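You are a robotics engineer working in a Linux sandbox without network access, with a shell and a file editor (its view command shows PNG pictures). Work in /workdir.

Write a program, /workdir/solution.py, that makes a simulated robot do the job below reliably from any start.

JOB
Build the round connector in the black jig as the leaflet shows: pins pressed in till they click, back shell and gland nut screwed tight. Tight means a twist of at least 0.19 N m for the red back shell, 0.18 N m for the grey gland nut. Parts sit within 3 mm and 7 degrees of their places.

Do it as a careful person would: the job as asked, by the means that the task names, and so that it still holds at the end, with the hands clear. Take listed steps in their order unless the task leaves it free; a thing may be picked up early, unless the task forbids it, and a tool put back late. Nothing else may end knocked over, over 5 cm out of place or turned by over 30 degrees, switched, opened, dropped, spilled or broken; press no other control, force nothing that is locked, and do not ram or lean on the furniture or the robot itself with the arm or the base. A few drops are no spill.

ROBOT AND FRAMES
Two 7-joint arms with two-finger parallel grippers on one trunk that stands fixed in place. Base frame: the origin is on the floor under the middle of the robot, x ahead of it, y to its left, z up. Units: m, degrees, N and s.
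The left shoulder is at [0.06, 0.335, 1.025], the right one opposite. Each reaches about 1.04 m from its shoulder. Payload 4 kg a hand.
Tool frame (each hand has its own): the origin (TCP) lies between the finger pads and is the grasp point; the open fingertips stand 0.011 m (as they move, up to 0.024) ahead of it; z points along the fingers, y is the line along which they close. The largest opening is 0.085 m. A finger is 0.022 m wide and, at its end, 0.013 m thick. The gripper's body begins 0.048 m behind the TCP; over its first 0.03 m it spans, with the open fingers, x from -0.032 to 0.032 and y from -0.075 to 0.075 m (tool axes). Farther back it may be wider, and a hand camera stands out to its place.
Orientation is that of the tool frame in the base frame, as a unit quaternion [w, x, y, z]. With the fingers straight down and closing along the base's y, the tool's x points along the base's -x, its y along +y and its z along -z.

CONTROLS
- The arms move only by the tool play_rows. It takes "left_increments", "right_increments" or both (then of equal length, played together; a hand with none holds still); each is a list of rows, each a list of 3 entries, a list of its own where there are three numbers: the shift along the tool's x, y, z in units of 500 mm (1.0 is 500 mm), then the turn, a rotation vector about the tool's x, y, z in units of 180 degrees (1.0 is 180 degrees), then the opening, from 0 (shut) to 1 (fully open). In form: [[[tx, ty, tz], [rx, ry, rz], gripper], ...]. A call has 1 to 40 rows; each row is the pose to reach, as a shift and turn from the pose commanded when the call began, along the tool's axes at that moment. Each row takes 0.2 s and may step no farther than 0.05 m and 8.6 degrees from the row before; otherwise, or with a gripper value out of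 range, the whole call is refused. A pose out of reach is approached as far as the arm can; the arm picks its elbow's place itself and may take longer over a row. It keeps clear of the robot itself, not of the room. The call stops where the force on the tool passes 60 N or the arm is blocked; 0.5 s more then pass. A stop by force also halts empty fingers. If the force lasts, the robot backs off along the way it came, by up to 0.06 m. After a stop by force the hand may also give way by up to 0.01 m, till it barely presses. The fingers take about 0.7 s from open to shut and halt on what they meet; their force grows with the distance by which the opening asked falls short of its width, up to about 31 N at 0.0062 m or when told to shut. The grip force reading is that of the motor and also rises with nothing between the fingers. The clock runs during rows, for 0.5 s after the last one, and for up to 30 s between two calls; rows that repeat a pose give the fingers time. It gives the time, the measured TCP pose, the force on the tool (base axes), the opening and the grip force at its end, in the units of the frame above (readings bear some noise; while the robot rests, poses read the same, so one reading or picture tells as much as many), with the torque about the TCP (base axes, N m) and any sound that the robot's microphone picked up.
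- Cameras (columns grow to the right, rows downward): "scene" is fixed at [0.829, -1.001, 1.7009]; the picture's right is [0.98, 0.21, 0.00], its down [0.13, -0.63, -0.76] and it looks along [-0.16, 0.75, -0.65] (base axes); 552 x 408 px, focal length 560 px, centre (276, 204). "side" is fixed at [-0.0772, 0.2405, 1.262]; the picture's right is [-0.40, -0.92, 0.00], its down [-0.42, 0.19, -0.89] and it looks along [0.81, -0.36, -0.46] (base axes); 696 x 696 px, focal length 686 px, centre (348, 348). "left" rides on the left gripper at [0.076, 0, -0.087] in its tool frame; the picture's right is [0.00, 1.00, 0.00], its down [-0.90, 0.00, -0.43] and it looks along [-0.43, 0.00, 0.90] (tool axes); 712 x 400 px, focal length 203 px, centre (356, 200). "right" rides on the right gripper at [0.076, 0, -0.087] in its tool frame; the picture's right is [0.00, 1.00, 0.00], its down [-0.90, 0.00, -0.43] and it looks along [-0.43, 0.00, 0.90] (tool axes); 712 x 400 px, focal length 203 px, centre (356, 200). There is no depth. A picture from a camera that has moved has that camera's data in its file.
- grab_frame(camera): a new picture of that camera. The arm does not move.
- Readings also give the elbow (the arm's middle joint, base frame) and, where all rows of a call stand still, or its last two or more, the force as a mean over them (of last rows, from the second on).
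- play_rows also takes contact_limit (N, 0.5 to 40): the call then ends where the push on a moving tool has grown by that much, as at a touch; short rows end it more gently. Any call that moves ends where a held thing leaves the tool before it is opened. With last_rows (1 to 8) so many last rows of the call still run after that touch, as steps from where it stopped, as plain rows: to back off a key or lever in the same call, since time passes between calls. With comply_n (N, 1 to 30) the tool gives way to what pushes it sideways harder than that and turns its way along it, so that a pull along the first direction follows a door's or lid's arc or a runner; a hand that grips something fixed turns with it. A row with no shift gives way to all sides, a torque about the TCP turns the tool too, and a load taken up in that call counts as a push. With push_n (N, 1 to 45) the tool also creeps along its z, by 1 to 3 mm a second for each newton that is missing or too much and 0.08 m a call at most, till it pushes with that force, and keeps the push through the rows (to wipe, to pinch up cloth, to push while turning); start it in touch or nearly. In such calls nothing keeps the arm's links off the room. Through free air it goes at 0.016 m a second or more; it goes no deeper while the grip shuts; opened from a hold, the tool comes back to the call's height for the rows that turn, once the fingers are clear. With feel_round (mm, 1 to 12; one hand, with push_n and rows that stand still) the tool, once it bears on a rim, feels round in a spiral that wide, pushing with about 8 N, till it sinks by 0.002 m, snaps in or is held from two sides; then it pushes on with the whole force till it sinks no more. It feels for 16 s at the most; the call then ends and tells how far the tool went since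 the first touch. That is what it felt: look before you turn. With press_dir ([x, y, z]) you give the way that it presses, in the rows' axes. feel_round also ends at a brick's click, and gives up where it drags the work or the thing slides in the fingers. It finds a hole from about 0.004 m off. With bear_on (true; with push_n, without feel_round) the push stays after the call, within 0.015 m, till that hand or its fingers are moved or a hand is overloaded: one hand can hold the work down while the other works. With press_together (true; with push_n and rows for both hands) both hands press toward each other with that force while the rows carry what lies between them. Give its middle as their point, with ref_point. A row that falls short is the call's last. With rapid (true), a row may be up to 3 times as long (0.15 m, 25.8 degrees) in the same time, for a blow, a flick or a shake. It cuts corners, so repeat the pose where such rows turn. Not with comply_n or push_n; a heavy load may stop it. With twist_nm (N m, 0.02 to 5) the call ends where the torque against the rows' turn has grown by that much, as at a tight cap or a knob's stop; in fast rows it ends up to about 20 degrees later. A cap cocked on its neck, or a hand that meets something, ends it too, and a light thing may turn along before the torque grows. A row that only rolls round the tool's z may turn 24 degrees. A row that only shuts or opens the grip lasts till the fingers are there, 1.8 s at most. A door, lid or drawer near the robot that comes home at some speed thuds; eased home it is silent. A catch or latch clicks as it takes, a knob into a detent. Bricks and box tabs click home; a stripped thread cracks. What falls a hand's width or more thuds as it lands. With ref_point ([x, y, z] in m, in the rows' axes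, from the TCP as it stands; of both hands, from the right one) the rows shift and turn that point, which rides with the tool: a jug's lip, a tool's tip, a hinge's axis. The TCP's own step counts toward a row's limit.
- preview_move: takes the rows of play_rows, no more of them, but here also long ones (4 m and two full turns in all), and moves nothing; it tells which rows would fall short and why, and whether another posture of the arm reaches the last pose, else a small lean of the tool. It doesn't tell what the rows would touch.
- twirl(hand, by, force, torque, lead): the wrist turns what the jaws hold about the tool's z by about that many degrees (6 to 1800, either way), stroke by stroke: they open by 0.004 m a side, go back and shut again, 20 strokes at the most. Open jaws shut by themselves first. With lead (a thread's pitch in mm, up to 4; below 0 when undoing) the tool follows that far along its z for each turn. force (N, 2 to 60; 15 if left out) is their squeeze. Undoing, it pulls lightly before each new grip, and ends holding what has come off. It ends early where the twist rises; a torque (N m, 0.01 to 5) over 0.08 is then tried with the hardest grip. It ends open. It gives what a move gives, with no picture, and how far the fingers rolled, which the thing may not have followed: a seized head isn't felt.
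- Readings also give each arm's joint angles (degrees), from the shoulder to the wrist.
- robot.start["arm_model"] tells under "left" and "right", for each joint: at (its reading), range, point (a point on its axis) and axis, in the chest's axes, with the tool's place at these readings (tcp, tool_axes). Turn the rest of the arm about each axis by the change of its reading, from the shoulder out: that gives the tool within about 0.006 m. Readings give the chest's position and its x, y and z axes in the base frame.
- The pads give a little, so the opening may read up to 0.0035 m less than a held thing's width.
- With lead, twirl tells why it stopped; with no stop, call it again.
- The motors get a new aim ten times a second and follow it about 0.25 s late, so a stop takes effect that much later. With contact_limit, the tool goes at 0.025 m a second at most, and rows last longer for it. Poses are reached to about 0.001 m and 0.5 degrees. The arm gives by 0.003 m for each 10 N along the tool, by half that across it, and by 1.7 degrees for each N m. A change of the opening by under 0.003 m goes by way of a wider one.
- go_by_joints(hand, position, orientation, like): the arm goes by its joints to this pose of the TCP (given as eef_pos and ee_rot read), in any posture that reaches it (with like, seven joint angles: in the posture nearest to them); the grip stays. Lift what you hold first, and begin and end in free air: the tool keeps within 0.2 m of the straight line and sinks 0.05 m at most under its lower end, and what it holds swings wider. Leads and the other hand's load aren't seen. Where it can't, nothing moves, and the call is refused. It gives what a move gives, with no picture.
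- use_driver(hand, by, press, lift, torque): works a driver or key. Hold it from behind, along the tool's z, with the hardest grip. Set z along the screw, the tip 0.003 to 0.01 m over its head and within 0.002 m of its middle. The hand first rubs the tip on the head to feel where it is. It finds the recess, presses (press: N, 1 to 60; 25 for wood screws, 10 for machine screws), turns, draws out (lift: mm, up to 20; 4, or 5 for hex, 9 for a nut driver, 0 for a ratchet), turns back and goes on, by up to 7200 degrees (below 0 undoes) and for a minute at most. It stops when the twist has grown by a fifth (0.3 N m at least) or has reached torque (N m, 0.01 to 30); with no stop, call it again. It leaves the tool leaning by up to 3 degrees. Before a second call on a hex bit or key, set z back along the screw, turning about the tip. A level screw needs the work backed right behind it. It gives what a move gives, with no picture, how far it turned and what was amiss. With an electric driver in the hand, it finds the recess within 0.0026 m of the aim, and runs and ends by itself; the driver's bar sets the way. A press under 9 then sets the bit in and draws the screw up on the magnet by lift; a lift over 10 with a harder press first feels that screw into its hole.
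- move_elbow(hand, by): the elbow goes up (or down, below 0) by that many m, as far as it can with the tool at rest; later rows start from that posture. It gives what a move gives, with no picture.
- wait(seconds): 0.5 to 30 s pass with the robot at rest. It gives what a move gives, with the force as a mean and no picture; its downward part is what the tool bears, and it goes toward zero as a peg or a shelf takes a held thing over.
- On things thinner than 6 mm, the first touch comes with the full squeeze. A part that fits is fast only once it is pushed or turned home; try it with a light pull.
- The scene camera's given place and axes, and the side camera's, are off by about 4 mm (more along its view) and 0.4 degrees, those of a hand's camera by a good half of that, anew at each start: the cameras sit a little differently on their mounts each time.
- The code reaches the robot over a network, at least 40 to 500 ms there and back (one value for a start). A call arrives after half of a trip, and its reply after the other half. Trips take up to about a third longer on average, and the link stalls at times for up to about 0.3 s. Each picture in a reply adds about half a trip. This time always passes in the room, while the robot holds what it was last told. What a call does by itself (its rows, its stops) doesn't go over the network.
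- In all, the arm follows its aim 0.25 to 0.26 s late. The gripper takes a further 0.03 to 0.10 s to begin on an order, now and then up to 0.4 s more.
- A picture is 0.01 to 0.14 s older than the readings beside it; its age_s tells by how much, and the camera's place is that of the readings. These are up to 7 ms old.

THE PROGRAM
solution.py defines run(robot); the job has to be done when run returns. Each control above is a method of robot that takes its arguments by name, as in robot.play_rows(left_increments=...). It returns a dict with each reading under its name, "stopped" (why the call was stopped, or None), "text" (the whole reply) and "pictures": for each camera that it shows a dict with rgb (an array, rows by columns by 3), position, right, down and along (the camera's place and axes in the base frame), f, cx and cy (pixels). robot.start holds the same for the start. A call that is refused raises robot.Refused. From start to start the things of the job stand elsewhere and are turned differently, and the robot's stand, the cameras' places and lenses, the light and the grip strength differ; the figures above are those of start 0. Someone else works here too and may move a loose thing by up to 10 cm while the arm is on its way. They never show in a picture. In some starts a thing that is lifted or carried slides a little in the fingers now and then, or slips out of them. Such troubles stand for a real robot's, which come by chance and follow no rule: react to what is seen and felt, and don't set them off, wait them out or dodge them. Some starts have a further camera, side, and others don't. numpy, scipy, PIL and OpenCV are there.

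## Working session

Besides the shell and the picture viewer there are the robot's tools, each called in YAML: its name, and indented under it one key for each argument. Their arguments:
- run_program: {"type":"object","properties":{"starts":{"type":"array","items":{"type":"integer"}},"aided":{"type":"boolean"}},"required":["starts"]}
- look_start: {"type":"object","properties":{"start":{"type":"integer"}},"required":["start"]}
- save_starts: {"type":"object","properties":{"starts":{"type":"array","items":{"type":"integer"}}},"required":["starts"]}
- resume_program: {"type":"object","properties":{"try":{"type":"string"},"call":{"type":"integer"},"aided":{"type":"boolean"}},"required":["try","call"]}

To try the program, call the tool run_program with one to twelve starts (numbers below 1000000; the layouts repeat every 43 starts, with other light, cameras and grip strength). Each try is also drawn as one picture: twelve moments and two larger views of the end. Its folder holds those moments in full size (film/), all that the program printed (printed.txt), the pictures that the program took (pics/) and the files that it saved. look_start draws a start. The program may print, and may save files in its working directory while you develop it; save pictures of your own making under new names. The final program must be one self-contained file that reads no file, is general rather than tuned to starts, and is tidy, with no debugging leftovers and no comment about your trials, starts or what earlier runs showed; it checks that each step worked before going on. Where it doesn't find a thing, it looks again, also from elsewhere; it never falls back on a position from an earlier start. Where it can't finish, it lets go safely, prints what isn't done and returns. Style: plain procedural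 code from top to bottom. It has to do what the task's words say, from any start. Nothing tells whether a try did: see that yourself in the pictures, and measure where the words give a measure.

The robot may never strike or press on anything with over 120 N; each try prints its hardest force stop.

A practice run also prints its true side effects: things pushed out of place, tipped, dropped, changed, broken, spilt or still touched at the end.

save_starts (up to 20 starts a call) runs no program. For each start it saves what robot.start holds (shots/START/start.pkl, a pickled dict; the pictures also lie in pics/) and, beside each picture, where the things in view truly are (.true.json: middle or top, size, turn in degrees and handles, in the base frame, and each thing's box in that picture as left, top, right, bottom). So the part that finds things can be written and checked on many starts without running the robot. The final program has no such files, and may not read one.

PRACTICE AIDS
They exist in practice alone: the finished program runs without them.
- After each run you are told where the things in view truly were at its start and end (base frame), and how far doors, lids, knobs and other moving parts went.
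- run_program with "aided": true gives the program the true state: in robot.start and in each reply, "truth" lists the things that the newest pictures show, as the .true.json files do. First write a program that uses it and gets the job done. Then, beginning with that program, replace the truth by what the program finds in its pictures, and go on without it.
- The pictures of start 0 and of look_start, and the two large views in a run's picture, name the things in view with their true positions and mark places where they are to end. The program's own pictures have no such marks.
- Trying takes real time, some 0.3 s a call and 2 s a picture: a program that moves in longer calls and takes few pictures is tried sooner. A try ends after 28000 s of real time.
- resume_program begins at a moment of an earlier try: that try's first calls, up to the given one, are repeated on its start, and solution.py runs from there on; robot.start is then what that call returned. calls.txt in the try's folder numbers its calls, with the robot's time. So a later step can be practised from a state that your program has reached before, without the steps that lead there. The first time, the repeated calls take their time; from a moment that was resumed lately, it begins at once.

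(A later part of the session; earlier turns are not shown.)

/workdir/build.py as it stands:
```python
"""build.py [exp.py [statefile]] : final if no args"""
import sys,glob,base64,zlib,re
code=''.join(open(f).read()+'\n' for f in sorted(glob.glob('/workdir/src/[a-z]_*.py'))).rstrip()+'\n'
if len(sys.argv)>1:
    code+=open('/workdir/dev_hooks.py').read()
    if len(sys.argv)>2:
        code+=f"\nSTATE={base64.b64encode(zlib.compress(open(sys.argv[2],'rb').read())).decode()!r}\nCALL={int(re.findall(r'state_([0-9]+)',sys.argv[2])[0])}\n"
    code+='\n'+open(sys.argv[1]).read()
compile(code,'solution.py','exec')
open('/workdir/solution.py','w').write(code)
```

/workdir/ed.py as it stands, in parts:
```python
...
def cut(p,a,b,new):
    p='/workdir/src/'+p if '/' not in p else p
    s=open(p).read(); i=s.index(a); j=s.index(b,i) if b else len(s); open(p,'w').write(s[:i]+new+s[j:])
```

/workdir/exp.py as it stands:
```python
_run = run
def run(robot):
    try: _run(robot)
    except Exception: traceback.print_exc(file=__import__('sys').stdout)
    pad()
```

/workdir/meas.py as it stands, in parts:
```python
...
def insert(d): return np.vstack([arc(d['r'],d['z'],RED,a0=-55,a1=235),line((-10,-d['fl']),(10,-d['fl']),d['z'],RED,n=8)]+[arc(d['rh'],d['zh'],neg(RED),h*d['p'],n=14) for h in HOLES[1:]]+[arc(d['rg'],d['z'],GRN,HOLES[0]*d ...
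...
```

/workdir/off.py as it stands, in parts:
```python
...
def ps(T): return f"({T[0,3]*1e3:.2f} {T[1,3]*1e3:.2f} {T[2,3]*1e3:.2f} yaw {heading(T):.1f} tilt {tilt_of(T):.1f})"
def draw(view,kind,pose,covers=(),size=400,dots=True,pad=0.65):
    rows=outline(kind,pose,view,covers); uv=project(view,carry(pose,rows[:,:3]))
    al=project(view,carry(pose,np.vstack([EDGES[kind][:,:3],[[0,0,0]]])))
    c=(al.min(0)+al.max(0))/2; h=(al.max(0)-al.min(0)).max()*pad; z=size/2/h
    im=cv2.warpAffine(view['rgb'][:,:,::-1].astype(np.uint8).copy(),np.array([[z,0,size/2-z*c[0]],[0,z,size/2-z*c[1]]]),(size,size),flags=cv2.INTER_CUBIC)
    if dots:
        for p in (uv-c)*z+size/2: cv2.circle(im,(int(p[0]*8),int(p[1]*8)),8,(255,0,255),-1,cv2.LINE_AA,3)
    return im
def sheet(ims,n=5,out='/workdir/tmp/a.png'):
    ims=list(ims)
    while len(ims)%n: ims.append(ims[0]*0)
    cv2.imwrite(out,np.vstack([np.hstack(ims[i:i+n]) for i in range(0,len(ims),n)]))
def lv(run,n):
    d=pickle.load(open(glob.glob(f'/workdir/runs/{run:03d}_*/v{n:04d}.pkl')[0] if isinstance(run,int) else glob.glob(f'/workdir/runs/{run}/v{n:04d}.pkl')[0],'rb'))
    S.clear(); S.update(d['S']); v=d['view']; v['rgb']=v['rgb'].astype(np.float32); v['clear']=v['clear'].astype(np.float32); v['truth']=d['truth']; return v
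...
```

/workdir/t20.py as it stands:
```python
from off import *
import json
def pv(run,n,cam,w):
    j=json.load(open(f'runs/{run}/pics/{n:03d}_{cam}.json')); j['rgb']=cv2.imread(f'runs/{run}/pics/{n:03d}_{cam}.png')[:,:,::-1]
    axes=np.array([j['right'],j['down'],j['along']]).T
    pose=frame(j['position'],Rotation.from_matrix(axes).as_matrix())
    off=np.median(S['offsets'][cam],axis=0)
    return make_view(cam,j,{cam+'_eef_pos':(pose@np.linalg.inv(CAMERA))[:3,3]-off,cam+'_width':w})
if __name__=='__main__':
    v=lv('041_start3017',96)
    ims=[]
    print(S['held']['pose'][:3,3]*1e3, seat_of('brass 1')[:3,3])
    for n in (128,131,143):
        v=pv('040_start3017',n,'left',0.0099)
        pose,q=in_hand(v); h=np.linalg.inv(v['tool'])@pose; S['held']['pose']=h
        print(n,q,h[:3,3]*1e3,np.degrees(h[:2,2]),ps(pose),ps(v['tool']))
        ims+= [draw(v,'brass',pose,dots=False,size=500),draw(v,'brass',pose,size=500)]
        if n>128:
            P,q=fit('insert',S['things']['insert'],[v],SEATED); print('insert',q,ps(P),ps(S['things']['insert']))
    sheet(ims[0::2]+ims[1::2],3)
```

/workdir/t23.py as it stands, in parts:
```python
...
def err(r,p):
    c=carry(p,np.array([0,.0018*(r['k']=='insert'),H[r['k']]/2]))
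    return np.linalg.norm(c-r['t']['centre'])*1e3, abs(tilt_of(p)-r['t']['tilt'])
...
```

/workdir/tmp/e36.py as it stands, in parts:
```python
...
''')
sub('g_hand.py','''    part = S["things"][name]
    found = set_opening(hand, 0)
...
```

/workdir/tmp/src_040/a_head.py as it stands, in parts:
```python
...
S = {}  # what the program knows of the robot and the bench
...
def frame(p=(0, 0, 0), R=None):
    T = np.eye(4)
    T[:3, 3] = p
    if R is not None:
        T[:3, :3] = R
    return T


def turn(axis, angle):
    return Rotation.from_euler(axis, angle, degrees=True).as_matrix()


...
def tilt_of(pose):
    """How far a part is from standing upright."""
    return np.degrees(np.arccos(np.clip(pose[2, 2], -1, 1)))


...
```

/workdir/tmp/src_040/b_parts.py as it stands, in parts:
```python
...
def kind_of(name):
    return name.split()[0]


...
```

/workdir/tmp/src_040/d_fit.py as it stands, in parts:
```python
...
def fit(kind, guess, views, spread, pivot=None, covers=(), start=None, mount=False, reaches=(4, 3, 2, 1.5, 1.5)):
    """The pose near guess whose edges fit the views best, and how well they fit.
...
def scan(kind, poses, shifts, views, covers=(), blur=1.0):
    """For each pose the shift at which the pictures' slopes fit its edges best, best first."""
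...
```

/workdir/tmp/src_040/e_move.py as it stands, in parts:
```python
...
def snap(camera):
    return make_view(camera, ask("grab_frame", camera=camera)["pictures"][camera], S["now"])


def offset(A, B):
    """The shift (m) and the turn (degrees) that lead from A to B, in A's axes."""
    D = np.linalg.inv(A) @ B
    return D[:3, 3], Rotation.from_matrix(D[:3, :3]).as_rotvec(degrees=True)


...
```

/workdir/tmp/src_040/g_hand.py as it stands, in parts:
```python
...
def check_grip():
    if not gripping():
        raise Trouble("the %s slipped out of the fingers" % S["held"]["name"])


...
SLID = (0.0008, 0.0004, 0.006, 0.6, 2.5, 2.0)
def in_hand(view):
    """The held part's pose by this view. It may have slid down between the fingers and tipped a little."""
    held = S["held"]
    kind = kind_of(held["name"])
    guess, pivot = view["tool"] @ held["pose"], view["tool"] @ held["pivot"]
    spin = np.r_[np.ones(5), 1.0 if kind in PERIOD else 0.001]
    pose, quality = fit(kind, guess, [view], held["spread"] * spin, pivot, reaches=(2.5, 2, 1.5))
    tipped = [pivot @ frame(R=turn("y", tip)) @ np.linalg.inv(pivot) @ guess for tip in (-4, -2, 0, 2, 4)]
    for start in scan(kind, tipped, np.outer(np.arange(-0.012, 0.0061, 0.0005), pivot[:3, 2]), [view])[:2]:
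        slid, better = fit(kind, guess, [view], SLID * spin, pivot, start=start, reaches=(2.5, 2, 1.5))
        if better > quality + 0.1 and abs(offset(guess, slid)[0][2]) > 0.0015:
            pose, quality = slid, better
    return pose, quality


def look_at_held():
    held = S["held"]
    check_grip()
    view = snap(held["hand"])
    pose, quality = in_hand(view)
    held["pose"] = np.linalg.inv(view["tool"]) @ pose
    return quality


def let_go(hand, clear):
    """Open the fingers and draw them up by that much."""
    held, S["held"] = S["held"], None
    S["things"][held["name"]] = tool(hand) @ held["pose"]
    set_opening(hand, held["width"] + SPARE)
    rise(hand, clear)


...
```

```bash
cd /workdir && cat > t25.py <<'E'
exec(open('t23.py').read().split('V={')[0])
R=[r for r in R if not (r['t']['tilt']>170 or abs(tilt_of(r['guess'])-r['t']['tilt'])>60)]
def pk2(r,n,margin,pen,zmin=0.0015):
    pose,q=r['tight']; c=[]
    for p,b in r['fits'][:n]:
        d,a=offset(r['guess'],p)
        if abs(d[2])>zmin: c.append((b-margin-pen*np.linalg.norm(a),p))
    return max(c+[(q,pose)],key=lambda e:e[0])[1]
V={'old':lambda r:r['old'][0]}
for n,m,p in ((2,.1,0),(7,.1,.01),(7,.1,.02),(7,.08,.03),(7,.12,.02),(7,.1,.03),(7,.15,.02),(7,.1,.04)): V['%d %.2f %.2f'%(n,m,p)]=lambda r,n=n,m=m,p=p:pk2(r,n,m,p)
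for ks in (('earth',),('brass',),('shell','insert','spacer'),('back','seal','ring','nut')):
    print(ks)
    for name,f in V.items():
        E=np.array([err(r,f(r)) for r in R if r['k'] in ks])
        print('   %-12s pos mean %.2f >2: %d >3: %d max %.1f | tilt mean %.2f >2: %d >3: %d max %.1f'%(name,E[:,0].mean(),(E[:,0]>2).sum(),(E[:,0]>3).sum(),E[:,0].max(),E[:,1].mean(),(E[:,1]>2).sum(),(E[:,1]>3).sum(),E[:,1].max()))
E
python t25.py
```

```text
0.3706501213933381
('earth',)
   old          pos mean 0.96 >2: 13 >3: 1 max 3.4 | tilt mean 0.50 >2: 5 >3: 0 max 3.0
   2 0.10 0.00  pos mean 0.96 >2: 14 >3: 1 max 3.4 | tilt mean 0.52 >2: 6 >3: 2 max 3.7
   7 0.10 0.01  pos mean 0.97 >2: 15 >3: 2 max 3.4 | tilt mean 0.47 >2: 3 >3: 0 max 2.9
   7 0.10 0.02  pos mean 0.96 >2: 13 >3: 2 max 3.4 | tilt mean 0.47 >2: 3 >3: 0 max 2.9
   7 0.08 0.03  pos mean 0.97 >2: 14 >3: 2 max 3.4 | tilt mean 0.47 >2: 3 >3: 0 max 2.9
   7 0.12 0.02  pos mean 0.94 >2: 11 >3: 1 max 3.3 | tilt mean 0.48 >2: 4 >3: 1 max 3.7
   7 0.10 0.03  pos mean 0.95 >2: 12 >3: 1 max 3.3 | tilt mean 0.48 >2: 4 >3: 1 max 3.7
   7 0.15 0.02  pos mean 0.95 >2: 10 >3: 1 max 6.0 | tilt mean 0.49 >2: 4 >3: 1 max 3.7
   7 0.10 0.04  pos mean 0.95 >2: 12 >3: 1 max 3.3 | tilt mean 0.49 >2: 4 >3: 1 max 3.7
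('brass',)
   old          pos mean 0.86 >2: 3 >3: 1 max 4.7 | tilt mean 0.40 >2: 4 >3: 4 max 4.3
   2 0.10 0.00  pos mean 0.86 >2: 4 >3: 1 max 4.7 | tilt mean 0.40 >2: 4 >3: 4 max 4.4
   7 0.10 0.01  pos mean 0.86 >2: 3 >3: 1 max 4.7 | tilt mean 0.38 >2: 2 >3: 2 max 3.8
   7 0.10 0.02  pos mean 0.86 >2: 3 >3: 1 max 4.7 | tilt mean 0.38 >2: 2 >3: 2 max 3.8
   7 0.08 0.03  pos mean 0.86 >2: 3 >3: 1 max 4.7 | tilt mean 0.38 >2: 2 >3: 2 max 3.8
   7 0.12 0.02  pos mean 0.85 >2: 2 >3: 1 max 4.7 | tilt mean 0.38 >2: 2 >3: 2 max 3.8
   7 0.10 0.03  pos mean 0.86 >2: 3 >3: 1 max 4.7 | tilt mean 0.38 >2: 2 >3: 2 max 3.8
   7 0.15 0.02  pos mean 0.85 >2: 2 >3: 1 max 7.0 | tilt mean 0.38 >2: 2 >3: 2 max 3.8
   7 0.10 0.04  pos mean 0.86 >2: 2 >3: 1 max 7.0 | tilt mean 0.38 >2: 2 >3: 2 max 3.8
('shell', 'insert', 'spacer')
   old          pos mean 0.88 >2: 17 >3: 16 max 6.3 | tilt mean 0.46 >2: 8 >3: 8 max 7.9
   2 0.10 0.00  pos mean 0.87 >2: 16 >3: 15 max 6.3 | tilt mean 0.45 >2: 8 >3: 7 max 7.9
   7 0.10 0.01  pos mean 0.88 >2: 17 >3: 16 max 6.0 | tilt mean 0.45 >2: 8 >3: 6 max 7.9
   7 0.10 0.02  pos mean 0.88 >2: 18 >3: 15 max 6.0 | tilt mean 0.45 >2: 8 >3: 6 max 7.9
   7 0.08 0.03  pos mean 0.88 >2: 17 >3: 16 max 6.0 | tilt mean 0.45 >2: 7 >3: 6 max 7.9
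   7 0.12 0.02  pos mean 0.88 >2: 18 >3: 15 max 6.0 | tilt mean 0.45 >2: 8 >3: 6 max 7.9
   7 0.10 0.03  pos mean 0.88 >2: 18 >3: 15 max 6.0 | tilt mean 0.45 >2: 7 >3: 6 max 7.9
   7 0.15 0.02  pos mean 0.87 >2: 17 >3: 14 max 6.0 | tilt mean 0.44 >2: 8 >3: 6 max 7.9
   7 0.10 0.04  pos mean 0.88 >2: 18 >3: 15 max 6.0 | tilt mean 0.44 >2: 7 >3: 6 max 7.9
('back', 'seal', 'ring', 'nut')
   old          pos mean 0.86 >2: 8 >3: 3 max 5.3 | tilt mean 0.43 >2: 1 >3: 0 max 2.9
   2 0.10 0.00  pos mean 0.91 >2: 9 >3: 4 max 13.8 | tilt mean 0.46 >2: 5 >3: 4 max 6.9
   7 0.10 0.01  pos mean 0.92 >2: 10 >3: 5 max 13.8 | tilt mean 0.46 >2: 5 >3: 4 max 6.9
   7 0.10 0.02  pos mean 0.88 >2: 7 >3: 3 max 13.8 | tilt mean 0.45 >2: 4 >3: 3 max 6.9
   7 0.08 0.03  pos mean 0.86 >2: 7 >3: 2 max 8.7 | tilt mean 0.43 >2: 2 >3: 1 max 6.5
   7 0.12 0.02  pos mean 0.86 >2: 6 >3: 2 max 8.7 | tilt mean 0.44 >2: 3 >3: 2 max 6.9
   7 0.10 0.03  pos mean 0.85 >2: 6 >3: 2 max 8.7 | tilt mean 0.43 >2: 2 >3: 1 max 6.5
   7 0.15 0.02  pos mean 0.86 >2: 6 >3: 2 max 8.7 | tilt mean 0.44 >2: 3 >3: 2 max 6.9
   7 0.10 0.04  pos mean 0.84 >2: 6 >3: 0 max 2.7 | tilt mean 0.42 >2: 1 >3: 0 max 2.9
```

```bash
cd /workdir && cat > tmp/e.py <<'E'
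import sys; sys.path.insert(0,'/workdir')
from ed import *
cut('g_hand.py','''    pose, quality = fit(kind, guess, [view], held["spread"] * spin''','def look_at_held','''    fits = [fit(kind, guess, [view], held["spread"] * spin, pivot, reaches=(2.5, 2, 1.5))]
    tipped = [pivot @ frame(R=turn("y", tip)) @ np.linalg.inv(pivot) @ guess for tip in range(-6, 7, 2)]
    for start in scan(kind, tipped, np.outer(np.arange(-0.012, 0.0061, 0.0005), pivot[:3, 2]), [view]):
        pose, quality = fit(kind, guess, [view], SLID * spin, pivot, start=start, reaches=(2.5, 2, 1.5))
        shift, rotation = offset(guess, pose)
        if abs(shift[2]) > 0.0015:
            fits.append((pose, quality - 0.1 - np.linalg.norm(rotation) / 30))
    return max(fits, key=lambda entry: entry[1])


''')
E
python tmp/e.py; python t20.py; grep -n "look_at_held\|in_hand" src/*.py; cat > t26.py <<'E'
from off import *
ims=[]
for run,n in (('027_start1',226),('032_start1',844),('037_start2158',30),('039_start2158',32),('035_start2158',25),('030_start36',217),('035_start2158',323),('035_start2152',205)):
    v=lv(run,n); k=kind_of(S['held']['name']); p,q=in_hand(v); print(run,n,k,round(q,2),ps(p),v['truth'][k][0]['centre'],S['held']['pose'][:3,3]*1e3)
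    ims.append(draw(v,k,p,size=400))
sheet(ims,4)
E
python t26.py
```

```text
[ 0.82  0.22 74.73] [0.64 0.02 0.75]
128 0.7950039459682615 [ 1.34  0.16 82.06] [-0.66 -0.21] (600.13 118.69 794.81 yaw 118.9 tilt 0.4) (599.17 118.92 876.87 yaw 165.1 tilt 179.7)
131 0.690925284438443 [ 1.97  0.12 82.25] [-0.75 -0.24] (635.89 21.93 809.46 yaw 74.7 tilt 3.6) (638.21 18.35 891.63 yaw 120.9 tilt 175.7)
insert 0.7731957092898373 (643.90 6.68 769.81 yaw -45.5 tilt 0.1) (643.60 6.32 769.76 yaw -45.0 tilt 0.0)
143 0.44215431594374077 [-3.88  1.32 78.49] [ 4.28 -1.04] (632.57 26.71 814.59 yaw 75.0 tilt 8.5) (638.53 19.11 892.59 yaw 120.9 tilt 175.8)
insert 0.7859777259088676 (643.89 7.21 769.87 yaw -46.0 tilt 0.2) (643.60 6.32 769.76 yaw -45.0 tilt 0.0)
src/g_hand.py:203:def in_hand(view):
src/g_hand.py:219:def look_at_held():
src/g_hand.py:223:    pose, quality = in_hand(view)
src/i_job.py:53:        look_at_held()
src/i_job.py:71:        look_at_held()
027_start1 226 back 0.19 (902.89 -148.76 768.54 yaw 0.1 tilt 6.5) [0.896, -0.15, 0.798] [-19.06   0.01  43.66]
032_start1 844 back 0.2 (896.74 -150.09 757.97 yaw 0.0 tilt 1.4) [0.896, -0.15, 0.799] [-19.6   -0.03  43.15]
037_start2158 30 shell 0.5 (293.12 -274.67 754.20 yaw 18.5 tilt 2.5) [0.294, -0.273, 0.779] [ 0.67 -0.13 49.34]
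039_start2158 32 shell 0.52 (294.63 -274.41 754.70 yaw 18.2 tilt 1.3) [0.295, -0.273, 0.779] [ 0.04 -0.27 49.64]
035_start2158 25 shell 0.27 (293.73 -274.16 759.29 yaw 107.3 tilt 0.2) [0.296, -0.274, 0.779] [ 0.14 -0.2  49.43]
030_start36 217 brass 0.4 (435.58 254.73 801.87 yaw 128.0 tilt 0.2) [0.415, 0.281, 0.778] [ 0.01  0.07 75.74]
035_start2158 323 spacer 0.55 (277.09 -386.71 756.36 yaw 54.8 tilt 1.8) [0.276, -0.384, 0.766] [-2.19 -0.08 26.06]
035_start2152 205 spacer 0.62 (837.47 69.07 762.79 yaw 40.9 tilt 0.2) [0.839, 0.069, 0.766] [-7.24  0.02 26.83]
```

View /workdir/tmp/a.png

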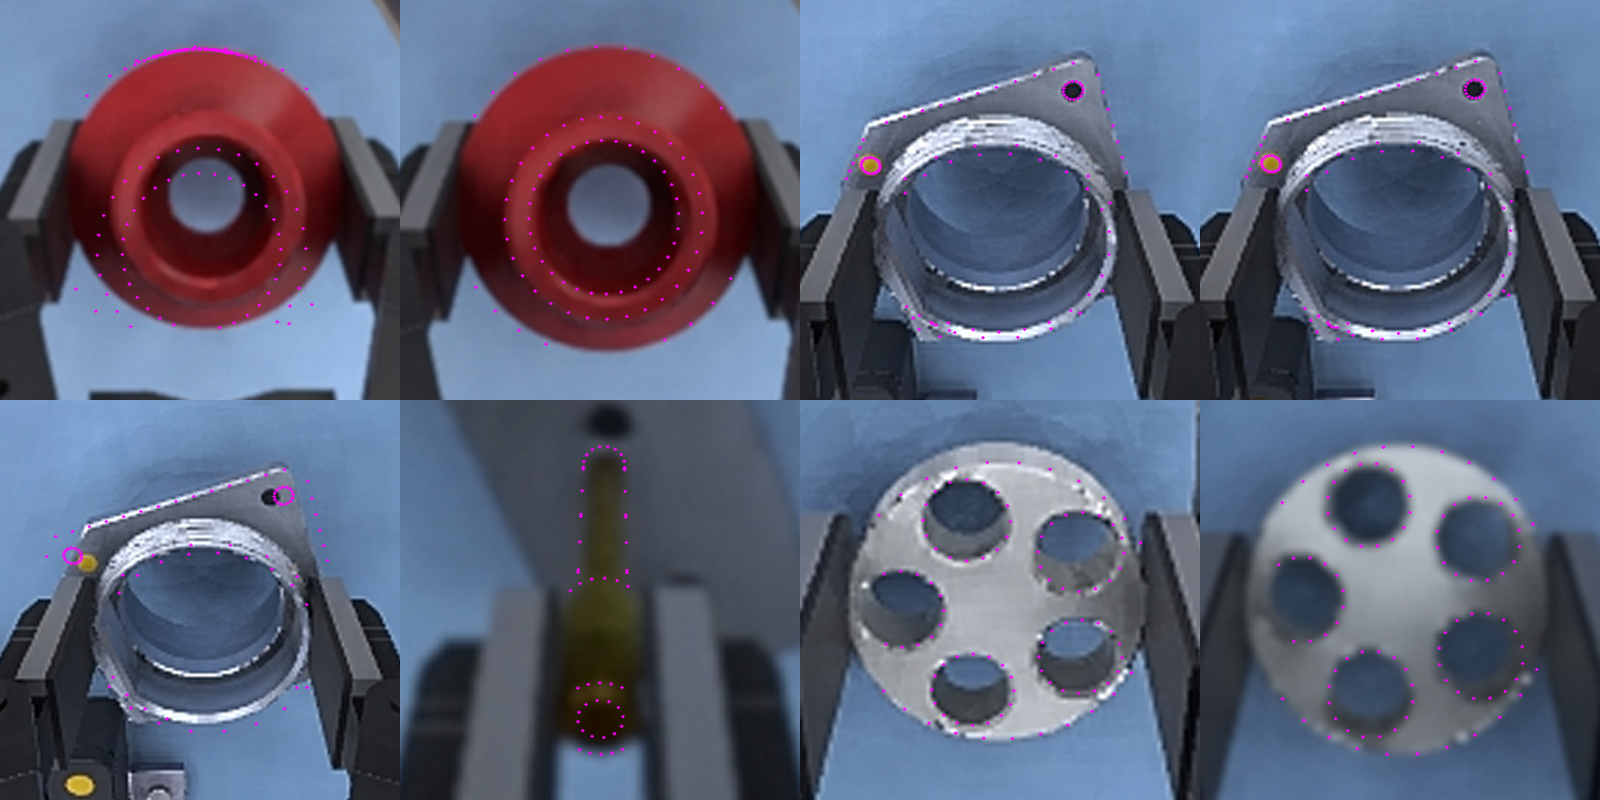

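```bash
cd /workdir && cat > tmp/e.py <<'E'
import sys; sys.path.insert(0,'/workdir')
from ed import *
cut('g_hand.py','''    fits = [fit(kind, guess, [view], held["spread"] * spin''','def let_go','''    best, merit = fit(kind, guess, [view], held["spread"] * spin, pivot, reaches=(2.5, 2, 1.5))
    tipped = [pivot @ frame(R=turn("y", tip)) @ np.linalg.inv(pivot) @ guess for tip in range(-6, 7, 2)]
    for start in scan(kind, tipped, np.outer(np.arange(-0.012, 0.0061, 0.0005), pivot[:3, 2]), [view]):
        pose, quality = fit(kind, guess, [view], SLID * spin, pivot, start=start, reaches=(2.5, 2, 1.5))
        shift, rotation = offset(guess, pose)
        quality -= 0.1 + np.linalg.norm(rotation) / 30
        if abs(shift[2]) > 0.0015 and quality > max(merit, 0.3):
            best, merit = pose, quality
    return best


def look_at_held():
    held = S["held"]
    check_grip()
    view = snap(held["hand"])
    held["pose"] = np.linalg.inv(view["tool"]) @ in_hand(view)


''')
E
python tmp/e.py; sed -n 198,232p src/g_hand.py; cat > t27.py <<'E'
exec(open('t23.py').read().split('V={')[0])
R=[r for r in R if not (r['t']['tilt']>170 or abs(tilt_of(r['guess'])-r['t']['tilt'])>60)]
def pk3(r):
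    pose,q=r['tight']; q=max(q,.3); c=[]
    for p,b in r['fits']:
        d,a=offset(r['guess'],p)
        if abs(d[2])>0.0015: c.append((b-.1-np.linalg.norm(a)/30,p))
    return max(c+[(q,pose)],key=lambda e:e[0])[1]
for r in R:
    a,b=r['old'][0],pk3(r)
    d,an=offset(a,b)
    if np.linalg.norm(d)>0.002 or np.linalg.norm(an)>2: print(r['k'],r['run'],r['n'],'old %.1f %.1f'%err(r,a),'new %.1f %.1f'%err(r,b),'tight %.2f old q %.2f'%(r['tight'][1],r['old'][1]))
E
python t27.py; grep -h "\] held shell" -A1 runs/035_start2158/printed.txt | cut -c1-150
```

```text
GRIPPED = (0.0007, 0.0003, 0.0005, 0.3, 0.7, 1.0)
LOOSELY = (0.0012, 0.0004, 0.0012, 1.0, 3.0, 2.0)
SLID = (0.0008, 0.0004, 0.006, 0.6, 2.5, 2.0)


def in_hand(view):
    """The held part's pose by this view. It may have slid down between the fingers and tipped a little."""
    held = S["held"]
    kind = kind_of(held["name"])
    guess, pivot = view["tool"] @ held["pose"], view["tool"] @ held["pivot"]
    spin = np.r_[np.ones(5), 1.0 if kind in PERIOD else 0.001]
    best, merit = fit(kind, guess, [view], held["spread"] * spin, pivot, reaches=(2.5, 2, 1.5))
    tipped = [pivot @ frame(R=turn("y", tip)) @ np.linalg.inv(pivot) @ guess for tip in range(-6, 7, 2)]
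    for start in scan(kind, tipped, np.outer(np.arange(-0.012, 0.0061, 0.0005), pivot[:3, 2]), [view]):
        pose, quality = fit(kind, guess, [view], SLID * spin, pivot, start=start, reaches=(2.5, 2, 1.5))
        shift, rotation = offset(guess, pose)
        quality -= 0.1 + np.linalg.norm(rotation) / 30
        if abs(shift[2]) > 0.0015 and quality > max(merit, 0.3):
            best, merit = pose, quality
    return best


def look_at_held():
    held = S["held"]
    check_grip()
    view = snap(held["hand"])
    held["pose"] = np.linalg.inv(view["tool"]) @ in_hand(view)


def let_go(hand, clear):
    """Open the fingers and draw them up by that much."""
    held, S["held"] = S["held"], None
    S["things"][held["name"]] = tool(hand) @ held["pose"]
    set_opening(hand, held["width"] + SPARE)
    rise(hand, clear)
0.3706501213933381
back 027_start1 226 old 5.2 1.1 new 2.7 0.2 tight 0.19 old q 0.33
earth 028_start19 80 old 1.6 0.3 new 3.3 0.9 tight 0.60 old q 0.60
nut 029_start32 474 old 4.2 0.8 new 0.8 0.4 tight 0.59 old q 0.70
insert 030_start36 110 old 1.1 0.3 new 2.8 0.6 tight 0.61 old q 0.72
back 032_start1 844 old 5.3 0.8 new 2.0 0.1 tight 0.19 old q 0.32
shell 035_start2158 25 old 4.0 1.3 new 2.3 0.2 tight 0.27 old q 0.38
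shell 035_start2158 44 old 0.9 1.7 new 1.0 1.0 tight 0.18 old q 0.57
brass 035_start2158 231 old 1.9 4.3 new 0.4 0.1 tight 0.37 old q 0.77
brass 035_start2161 136 old 1.6 4.2 new 1.6 0.2 tight 0.49 old q 0.84
earth 035_start2173 68 old 1.2 3.0 new 1.4 0.7 tight 0.47 old q 0.59
earth 035_start2173 70 old 1.7 0.4 new 1.5 3.7 tight 0.53 old q 0.71
earth 035_start2185 123 old 2.0 2.9 new 1.4 0.5 tight 0.61 old q 0.72
earth 036_start2153 70 old 2.6 1.2 new 1.3 0.2 tight 0.61 old q 0.72
earth 037_start2153 99 old 3.4 1.2 new 2.0 0.2 tight 0.60 old q 0.73
shell 039_start2158 32 old 6.0 3.8 new 5.4 1.3 tight 0.40 old q 0.61
[25 93s] held shell q 0.38 [ 0.69 -0.25 52.1 ] axis [-1.3   0.37] w 0.05
[25 93s]        ERR [-2.3 -0.1 -3.5] tilt 0 dyaw 89.8
--
[42 131s] held shell q 0.68 [-1.22  0.22 49.68] axis [-0.16 -0.28] w 0.0506
[42 131s]        ERR [ 0.5 -1.  -0.2] tilt 0 dyaw -0.5
[44 143s] held shell q 0.57 [ 1.   -0.08 56.28] axis [-2.05 -0.07] w 0.0506
[44 143s]        ERR [-0.4 -0.1 -0.9] tilt 0 dyaw -0.4
```

```bash
cd /workdir && cat chaos_loose.py | cut -c1-240; python build.py chaos_loose.py; ls -d runs/03[2-4]*
```

```text
import random
_travel = travel
DROP = {}
def travel(hand, goal, **k):
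    h = S["held"]
    if h and DROP.get(h["name"], 0) and len(route(hand, goal)) > 6 and RNG.random() < DROP[h["name"]]:
        DROP.pop(h["name"])
        way = route(hand, goal); way = [T for A, B in zip([tool(hand)] + way, way) for T in between(A, B, pace() + 0.004)]
        n = RNG.randint(1, len(way) - 1)
        if n > 3: glide(hand, way[:n - 3], stride=pace() + 0.004)
        rows = []
        last = way[max(0, n - 3):n + 3]; last += last[-1:] * 2
        for i, T in enumerate(last):
            S["opening"][hand] = 0 if i < min(n, 3) else h["width"] + 0.010
            rows.append(row(hand, *offset(tool(hand), T)))
        P = way[n - 1] @ h["pose"]
        log("FORCED DROP", h["name"], n, len(way), ps(P), "h %.0f jig %.0f edge %.0f" % ((P[2, 3] - S["bench"]) * 1e3, apart(P, S["things"]["jig"]) * 1e3, inside_bench(P[:3, 3]) * 1e3))
        D["drop"] = P
        ask("play_rows", **{hand + "_increments": rows}); set_opening(hand, 0)
        if not gripping(): raise Trouble("forced drop")
        log("still held")
    _travel(hand, goal, **k)
def ran(r, name):
    if "drop" in D: log("FOUND ran %.0f" % (apart(D.pop("drop"), S["things"][name]) * 1e3), "edge %.0f" % (inside_bench(S["things"][name][:3, 3]) * 1e3))
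spy("search", ran)
_run = run
def run(robot):
    global RNG, ORDER
    RNG = random.Random(str(robot.start["left_eef_pos"]))
    MODE()
    try: _run(robot)
    except Exception: traceback.print_exc(file=__import__('sys').stdout)
    pad()
def MODE():
    for name in LOOSE: DROP[name] = 0.8
runs/032_start1
runs/032_start15
runs/032_start22
runs/032_start38
runs/033_start1
runs/033_start15
runs/033_start22
runs/033_start38
runs/034_start1
runs/034_start15
runs/034_start22
runs/034_start38
```

run_program:
  starts: [3014,3019,3026,3030,3037,3044]
  aided: true

```text
start 3014: the program ran to its end; ended at 1796 s after 676 calls; force stops 0; side effects: none; picture: runs/042_start3014/film.png
truly, at the start (base frame, m): flanged shell middle [0.7, -0.061, 0.759], turned 9.0 degrees; orange insert middle [0.459, -0.075, 0.753], turned 151.0 degrees; white pin spacer middle [0.517, -0.167, 0.746], turned 125.0 degrees; black rubber seal middle [0.695, -0.208, 0.751], turned -112.0 degrees; yellow clamp ring middle [0.612, -0.212, 0.746], turned 95.0 degrees; green earth pin middle [0.5, 0.056, 0.777], turned -15.0 degrees; brass pin middle [0.434, 0.073, 0.778], turned -15.0 degrees; brass pin middle [0.467, 0.064, 0.778], turned -15.0 degrees; brass pin middle [0.533, 0.047, 0.778], turned -15.0 degrees; brass pin middle [0.566, 0.038, 0.778], turned -15.0 degrees; red back shell middle [0.774, -0.322, 0.778], turned 61.0 degrees; grey gland nut middle [0.786, -0.143, 0.753], turned -115.0 degrees; pin rack middle [0.5, 0.056, 0.765], turned -15.0 degrees; leaflet middle [0.797, 0.065, 0.873], turned -45.0 degrees
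truly, at the end (base frame, m): flanged shell middle [0.608, -0.099, 0.763], turned -44.0 degrees; orange insert middle [0.609, -0.098, 0.783], turned -43.0 degrees; white pin spacer middle [0.609, -0.1, 0.802], turned 101.0 degrees; black rubber seal middle [0.608, -0.099, 0.845], turned -85.0 degrees; yellow clamp ring middle [0.608, -0.099, 0.852], turned 112.0 degrees; green earth pin middle [0.618, -0.089, 0.783], turned -90.0 degrees; brass pin middle [0.622, -0.105, 0.785], turned -7.0 degrees; brass pin middle [0.607, -0.114, 0.785], turned 27.0 degrees; brass pin middle [0.594, -0.102, 0.785], turned -33.0 degrees; brass pin middle [0.601, -0.086, 0.785], turned -24.0 degrees; red back shell middle [0.608, -0.099, 0.808], turned -88.0 degrees; grey gland nut middle [0.608, -0.099, 0.849], turned 15.0 degrees; door middle [0.334, 0.829, 0.999], turned to 0.0 degrees (shut 0.0, open 100.0); door lever middle [0.538, 0.625, 1.021], turned to -0.0 degrees (shut 0.0, open 40.0)
truly, parts that move: door turns from 0 (shut) to 100 (open) degrees: 0 at the start, 0 to 0 on the way, 0 at the end; door lever turns from 0 (shut) to 40 (open) degrees: -0 at the start, -0 to -0 on the way, -0 at the end
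ff [-0.24  0.73  0.28] ERR [0.3 0.1 0.2] tilt 0 dyaw 0.0
The connector is built.
===============================================================================================================================================================================================================================================================================================================================================================================================================================================================================================================================================================================================================================================================================================================================================================================================================================================================================================================================================================================================================================================================================================================================================================================================================================================================================================================================================================================================================================================================================================================================================================================================================================================================================================================================================================================================================================================================================================================================================================================================================================================================================================================================================================================================================================================================================================================================================================================================================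================================================================================= built 12 t 1796.3

start 3019: the program ran to its end; ended at 1508 s after 592 calls; force stops 0; side effects: none; picture: runs/042_start3019/film.png
truly, at the start (base frame, m): flanged shell middle [0.377, 0.146, 0.759], turned 152.0 degrees; orange insert middle [0.469, 0.059, 0.753], turned -161.0 degrees; white pin spacer middle [0.69, 0.125, 0.746], turned 32.0 degrees; black rubber seal middle [0.804, 0.01, 0.751], turned 125.0 degrees; yellow clamp ring middle [0.828, -0.096, 0.746], turned -130.0 degrees; green earth pin middle [0.559, 0.228, 0.777], turned -34.0 degrees; brass pin middle [0.503, 0.267, 0.778], turned -34.0 degrees; brass pin middle [0.531, 0.247, 0.778], turned -34.0 degrees; brass pin middle [0.587, 0.209, 0.778], turned -34.0 degrees; brass pin middle [0.616, 0.19, 0.778], turned -34.0 degrees; red back shell middle [0.54, -0.04, 0.778], turned 103.0 degrees; grey gland nut middle [0.683, -0.125, 0.753], turned 161.0 degrees; door lever middle [0.573, 0.731, 1.021], turned to -0.0 degrees (shut 0.0, open 40.0); pin rack middle [0.559, 0.228, 0.765], turned -34.0 degrees
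truly, at the end (base frame, m): flanged shell middle [0.643, 0.007, 0.763], turned -44.0 degrees; orange insert middle [0.645, 0.008, 0.783], turned -43.0 degrees; white pin spacer middle [0.644, 0.007, 0.802], turned 101.0 degrees; black rubber seal middle [0.644, 0.007, 0.845], turned 108.0 degrees; yellow clamp ring middle [0.644, 0.007, 0.852], turned 53.0 degrees; green earth pin middle [0.654, 0.018, 0.783], turned 16.0 degrees; brass pin middle [0.657, 0.001, 0.785], turned 12.0 degrees; brass pin middle [0.642, -0.007, 0.785], turned -105.0 degrees; brass pin middle [0.629, 0.005, 0.785], turned -55.0 degrees; brass pin middle [0.637, 0.02, 0.785], turned -64.0 degrees; red back shell middle [0.643, 0.007, 0.808], turned 113.0 degrees; grey gland nut middle [0.643, 0.007, 0.849], turned 141.0 degrees; door lever middle [0.573, 0.731, 1.021], turned to -0.0 degrees (shut 0.0, open 40.0); door middle [0.369, 0.935, 0.999], turned to 0.0 degrees (shut 0.0, open 100.0)
truly, parts that move: door lever turns from 0 (shut) to 40 (open) degrees: -0 at the start, -0 to -0 on the way, -0 at the end; door turns from 0 (shut) to 100 (open) degrees: 0 at the start, 0 to 0 on the way, 0 at the end
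f [-0.22  0.49  0.17] ERR [0.3 0.2 0.2] tilt 0 dyaw -0.0
The connector is built.
===============================================================================================================================================================================================================================================================================================================================================================================================================================================================================================================================================================================================================================================================================================================================================================================================================================================================================================================================================================================================================================================================================================================================================================================================================================================================================================================================================================================================================================================================================================================================================================================================================================================================================================================================================================================================================================================================================================================================================================================================================================================================================================================================================================================================================================================================================================================================================================================================================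================================================================================= built 12 t 1507.6

start 3026: the program ran to its end; ended at 1225 s after 492 calls; force stops 0; side effects: none; picture: runs/042_start3026/film.png
truly, at the start (base frame, m): flanged shell middle [0.699, -0.115, 0.759], turned 56.0 degrees; orange insert middle [0.515, 0.251, 0.753], turned -12.0 degrees; white pin spacer middle [0.513, -0.026, 0.746], turned -156.0 degrees; black rubber seal middle [0.459, 0.099, 0.751], turned -19.0 degrees; yellow clamp ring middle [0.945, -0.109, 0.746], turned 128.0 degrees; green earth pin middle [0.521, 0.143, 0.777], turned -46.0 degrees; brass pin middle [0.474, 0.192, 0.778], turned -46.0 degrees; brass pin middle [0.498, 0.168, 0.778], turned -46.0 degrees; brass pin middle [0.545, 0.118, 0.778], turned -46.0 degrees; brass pin middle [0.569, 0.094, 0.778], turned -46.0 degrees; red back shell middle [0.821, -0.11, 0.778], turned -68.0 degrees; grey gland nut middle [0.737, 0.071, 0.753], turned 125.0 degrees; pin rack middle [0.521, 0.143, 0.765], turned -46.0 degrees; leaflet middle [0.776, 0.254, 0.873], turned -48.0 degrees
truly, at the end (base frame, m): flanged shell middle [0.644, 0.007, 0.763], turned -45.0 degrees; orange insert middle [0.645, 0.009, 0.783], turned -48.0 degrees; white pin spacer middle [0.644, 0.007, 0.802], turned 134.0 degrees; black rubber seal middle [0.459, 0.099, 0.751], turned -19.0 degrees; yellow clamp ring middle [0.945, -0.109, 0.746], turned 128.0 degrees; green earth pin middle [0.654, 0.017, 0.783], turned -96.0 degrees; brass pin middle [0.656, 0.0, 0.785], turned -66.0 degrees; brass pin middle [0.641, -0.007, 0.785], turned -63.0 degrees; brass pin middle [0.629, 0.006, 0.785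], turned -66.0 degrees; brass pin middle [0.638, 0.021, 0.785], turned -32.0 degrees; red back shell middle [1.049, -0.04, 0.77], turned 1.0 degrees; grey gland nut middle [0.737, 0.071, 0.753], turned 125.0 degrees; door lever middle [0.573, 0.731, 1.021], turned to -0.0 degrees (shut 0.0, open 40.0); door middle [0.369, 0.935, 0.999], turned to 0.0 degrees (shut 0.0, open 100.0)
truly, parts that move: door lever turns from 0 (shut) to 40 (open) degrees: -0 at the start, -0 to -0 on the way, -0 at the end; door turns from 0 (shut) to 100 (open) degrees: 0 at the start, 0 to 0 on the way, 0 at the end
': 1.0, 'tilt': 90, 'foot_top_z': [0.734, 0.806]}]}
[490 1214s] checkpoint mishap
===========================================================================================================================================================================================================================================================================================================================================================================================================================================================================================================================================================================================================================================================================================================================================================================================================================================================================================================================================================================================================================================================================================================================================================================================================================================================================================================================================================================================================================================================================================================================================================================================================================================================================================================================================================================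===================================================================================================================================================================================================================================================================================================================================================================================================================================================================================================================================================================================================================================================================================================================== built 8 t 1224.7

start 3030: the program ran to its end; ended at 1437 s after 586 calls; force stops 0; side effects: none; picture: runs/042_start3030/film.png
truly, at the start (base frame, m): flanged shell middle [0.782, -0.087, 0.759], turned 111.0 degrees; orange insert middle [0.473, 0.197, 0.753], turned -120.0 degrees; white pin spacer middle [0.788, -0.261, 0.746], turned -50.0 degrees; black rubber seal middle [0.662, -0.24, 0.751], turned -105.0 degrees; yellow clamp ring middle [0.702, -0.175, 0.746], turned 12.0 degrees; green earth pin middle [0.503, 0.017, 0.777], turned -57.0 degrees; brass pin middle [0.466, 0.074, 0.778], turned -57.0 degrees; brass pin middle [0.485, 0.045, 0.778], turned -57.0 degrees; brass pin middle [0.522, -0.012, 0.778], turned -57.0 degrees; brass pin middle [0.54, -0.04, 0.778], turned -57.0 degrees; red back shell middle [0.703, 0.006, 0.778], turned 102.0 degrees; grey gland nut middle [0.603, -0.21, 0.753], turned -116.0 degrees; pin rack middle [0.503, 0.017, 0.765], turned -57.0 degrees; leaflet middle [0.914, 0.043, 0.873], turned -48.0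 degrees
truly, at the end (base frame, m): flanged shell middle [0.643, -0.064, 0.763], turned -44.0 degrees; orange insert middle [0.645, -0.063, 0.783], turned -44.0 degrees; white pin spacer middle [0.643, -0.064, 0.802], turned -152.0 degrees; black rubber seal middle [0.643, -0.064, 0.845], turned -91.0 degrees; yellow clamp ring middle [0.643, -0.064, 0.852], turned 30.0 degrees; green earth pin middle [0.654, -0.054, 0.783], turned -89.0 degrees; brass pin middle [0.657, -0.07, 0.785], turned -99.0 degrees; brass pin middle [0.642, -0.078, 0.785], turned -74.0 degrees; brass pin middle [0.629, -0.066, 0.785], turned -62.0 degrees; brass pin middle [0.637, -0.051, 0.785], turned -48.0 degrees; red back shell middle [0.643, -0.064, 0.808], turned 85.0 degrees; grey gland nut middle [0.643, -0.064, 0.849], turned -130.0 degrees; door middle [0.369, 0.864, 0.999], turned to 0.0 degrees (shut 0.0, open 100.0); door lever middle [0.573, 0.66, 1.021], turned to -0.0 degrees (shut 0.0, open 40.0)
truly, parts that move: door turns from 0 (shut) to 100 (open) degrees: 0 at the start, 0 to 0 on the way, 0 at the end; door lever turns from 0 (shut) to 40 (open) degrees: -0 at the start, -0 to -0 on the way, -0 at the end
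1 off [0.52 0.78 0.27] ERR [0.1 0.5 0.3] tilt 0 dyaw 0.0
The connector is built.
===============================================================================================================================================================================================================================================================================================================================================================================================================================================================================================================================================================================================================================================================================================================================================================================================================================================================================================================================================================================================================================================================================================================================================================================================================================================================================================================================================================================================================================================================================================================================================================================================================================================================================================================================================================================================================================================================================================================================================================================================================================================================================================================================================================================================================================================================================================================================================================================================================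================================================================================= built 12 t 1437.2

start 3037: the program ran to its end; ended at 1478 s after 593 calls; force stops 0; side effects: none; picture: runs/042_start3037/film.png
truly, at the start (base frame, m): flanged shell middle [0.532, -0.188, 0.759], turned 34.0 degrees; orange insert middle [0.421, 0.005, 0.753], turned 33.0 degrees; white pin spacer middle [0.641, -0.252, 0.746], turned -4.0 degrees; black rubber seal middle [0.671, -0.112, 0.751], turned 152.0 degrees; yellow clamp ring middle [0.682, 0.023, 0.746], turned -69.0 degrees; green earth pin middle [0.439, 0.123, 0.777], turned -63.0 degrees; brass pin middle [0.409, 0.184, 0.778], turned -63.0 degrees; brass pin middle [0.424, 0.153, 0.778], turned -63.0 degrees; brass pin middle [0.454, 0.092, 0.778], turned -63.0 degrees; brass pin middle [0.47, 0.062, 0.778], turned -63.0 degrees; red back shell middle [0.778, -0.156, 0.778], turned 96.0 degrees; grey gland nut middle [0.733, -0.245, 0.753], turned 140.0 degrees; pin rack middle [0.439, 0.123, 0.765], turned -63.0 degrees; leaflet middle [0.807, 0.106, 0.873], turned -43.0 degrees
truly, at the end (base frame, m): flanged shell middle [0.573, -0.064, 0.763], turned -44.0 degrees; orange insert middle [0.574, -0.063, 0.783], turned -43.0 degrees; white pin spacer middle [0.573, -0.064, 0.802], turned -43.0 degrees; black rubber seal middle [0.573, -0.064, 0.845], turned 18.0 degrees; yellow clamp ring middle [0.573, -0.063, 0.852], turned -68.0 degrees; green earth pin middle [0.583, -0.053, 0.783], turned -101.0 degrees; brass pin middle [0.586, -0.07, 0.785], turned -102.0 degrees; brass pin middle [0.571, -0.078, 0.785], turned -73.0 degrees; brass pin middle [0.559, -0.066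, 0.785], turned -54.0 degrees; brass pin middle [0.566, -0.051, 0.785], turned -28.0 degrees; red back shell middle [0.573, -0.064, 0.808], turned 117.0 degrees; grey gland nut middle [0.573, -0.064, 0.849], turned 134.0 degrees; door lever middle [0.503, 0.66, 1.021], turned to -0.0 degrees (shut 0.0, open 40.0); door middle [0.298, 0.864, 0.999], turned to 0.0 degrees (shut 0.0, open 100.0)
truly, parts that move: door turns from 0 (shut) to 100 (open) degrees: 0 at the start, 0 to 0 on the way, 0 at the end; door lever turns from 0 (shut) to 40 (open) degrees: -0 at the start, -0 to -0 on the way, -0 at the end
[-0.64  0.3   0.29] ERR [-0.4  0.5  0.1] tilt 0 dyaw 0.0
The connector is built.
================================================================================================================================================================================================================================================================================================================================================================================================================================================================================================================================================================================================================================================================================================================================================================================================================================================================================================================================================================================================================================================================================================================================================================================================================================================================================================================================================================================================================================================================================================================================================================================================================================================================================================================================================================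================================================================================================================================================================================================================================================================================================================================================================================================================================================================================================================================================================================================================================================================================================================================ built 12 t 1477.7

start 3044: the program ran to its end; ended at 1273 s after 469 calls; force stops 0; side effects: none; picture: runs/042_start3044/film.png
truly, at the start (base frame, m): flanged shell middle [0.433, 0.248, 0.759], turned 150.0 degrees; orange insert middle [0.3, 0.065, 0.753], turned 116.0 degrees; white pin spacer middle [0.706, -0.191, 0.746], turned 26.0 degrees; black rubber seal middle [0.644, -0.156, 0.751], turned 143.0 degrees; yellow clamp ring middle [0.644, 0.022, 0.746], turned -131.0 degrees; green earth pin middle [0.486, 0.098, 0.777], turned -37.0 degrees; brass pin middle [0.431, 0.138, 0.778], turned -37.0 degrees; brass pin middle [0.458, 0.118, 0.778], turned -37.0 degrees; brass pin middle [0.513, 0.077, 0.778], turned -37.0 degrees; brass pin middle [0.54, 0.057, 0.778], turned -37.0 degrees; red back shell middle [0.429, -0.007, 0.778], turned 77.0 degrees; grey gland nut middle [0.763, -0.263, 0.753], turned -165.0 degrees; pin rack middle [0.486, 0.098, 0.765], turned -37.0 degrees; door lever middle [0.503, 0.66, 1.021], turned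 to -0.0 degrees (shut 0.0, open 40.0); leaflet middle [0.731, 0.152, 0.873], turned -40.0 degrees
truly, at the end (base frame, m): flanged shell middle [0.573, -0.064, 0.763], turned -44.0 degrees; orange insert middle [0.574, -0.063, 0.783], turned -44.0 degrees; white pin spacer middle [0.573, -0.065, 0.802], turned -151.0 degrees; black rubber seal middle [0.573, -0.064, 0.845], turned 158.0 degrees; yellow clamp ring middle [0.573, -0.064, 0.852], turned -131.0 degrees; green earth pin middle [0.583, -0.054, 0.783], turned 10.0 degrees; brass pin middle [0.586, -0.07, 0.785], turned -13.0 degrees; brass pin middle [0.571, -0.078, 0.785], turned -60.0 degrees; brass pin middle [0.559, -0.067, 0.785], turned -58.0 degrees; brass pin middle [0.566, -0.051, 0.785], turned -42.0 degrees; red back shell middle [0.573, -0.064, 0.808], turned 55.0 degrees; grey gland nut middle [0.573, -0.064, 0.849], turned -169.0 degrees; door lever middle [0.503, 0.66, 1.021], turned to -0.0 degrees (shut 0.0, open 40.0); door middle [0.298, 0.864, 0.999], turned to 0.0 degrees (shut 0.0, open 100.0)
truly, parts that move: door lever turns from 0 (shut) to 40 (open) degrees: -0 at the start, -0 to -0 on the way, -0 at the end; door turns from 0 (shut) to 100 (open) degrees: 0 at the start, 0 to 0 on the way, 0 at the end
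-0.14  0.15  0.13] ERR [-0.5  0.5  0.2] tilt 0 dyaw -0.0
The connector is built.
===============================================================================================================================================================================================================================================================================================================================================================================================================================================================================================================================================================================================================================================================================================================================================================================================================================================================================================================================================================================================================================================================================================================================================================================================================================================================================================================================================================================================================================================================================================================================================================================================================================================================================================================================================================================================================================================================================================================================================================================================================================================================================================================================================================================================================================================================================================================================================================================================================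================================================================================= built 12 t 1272.7
```

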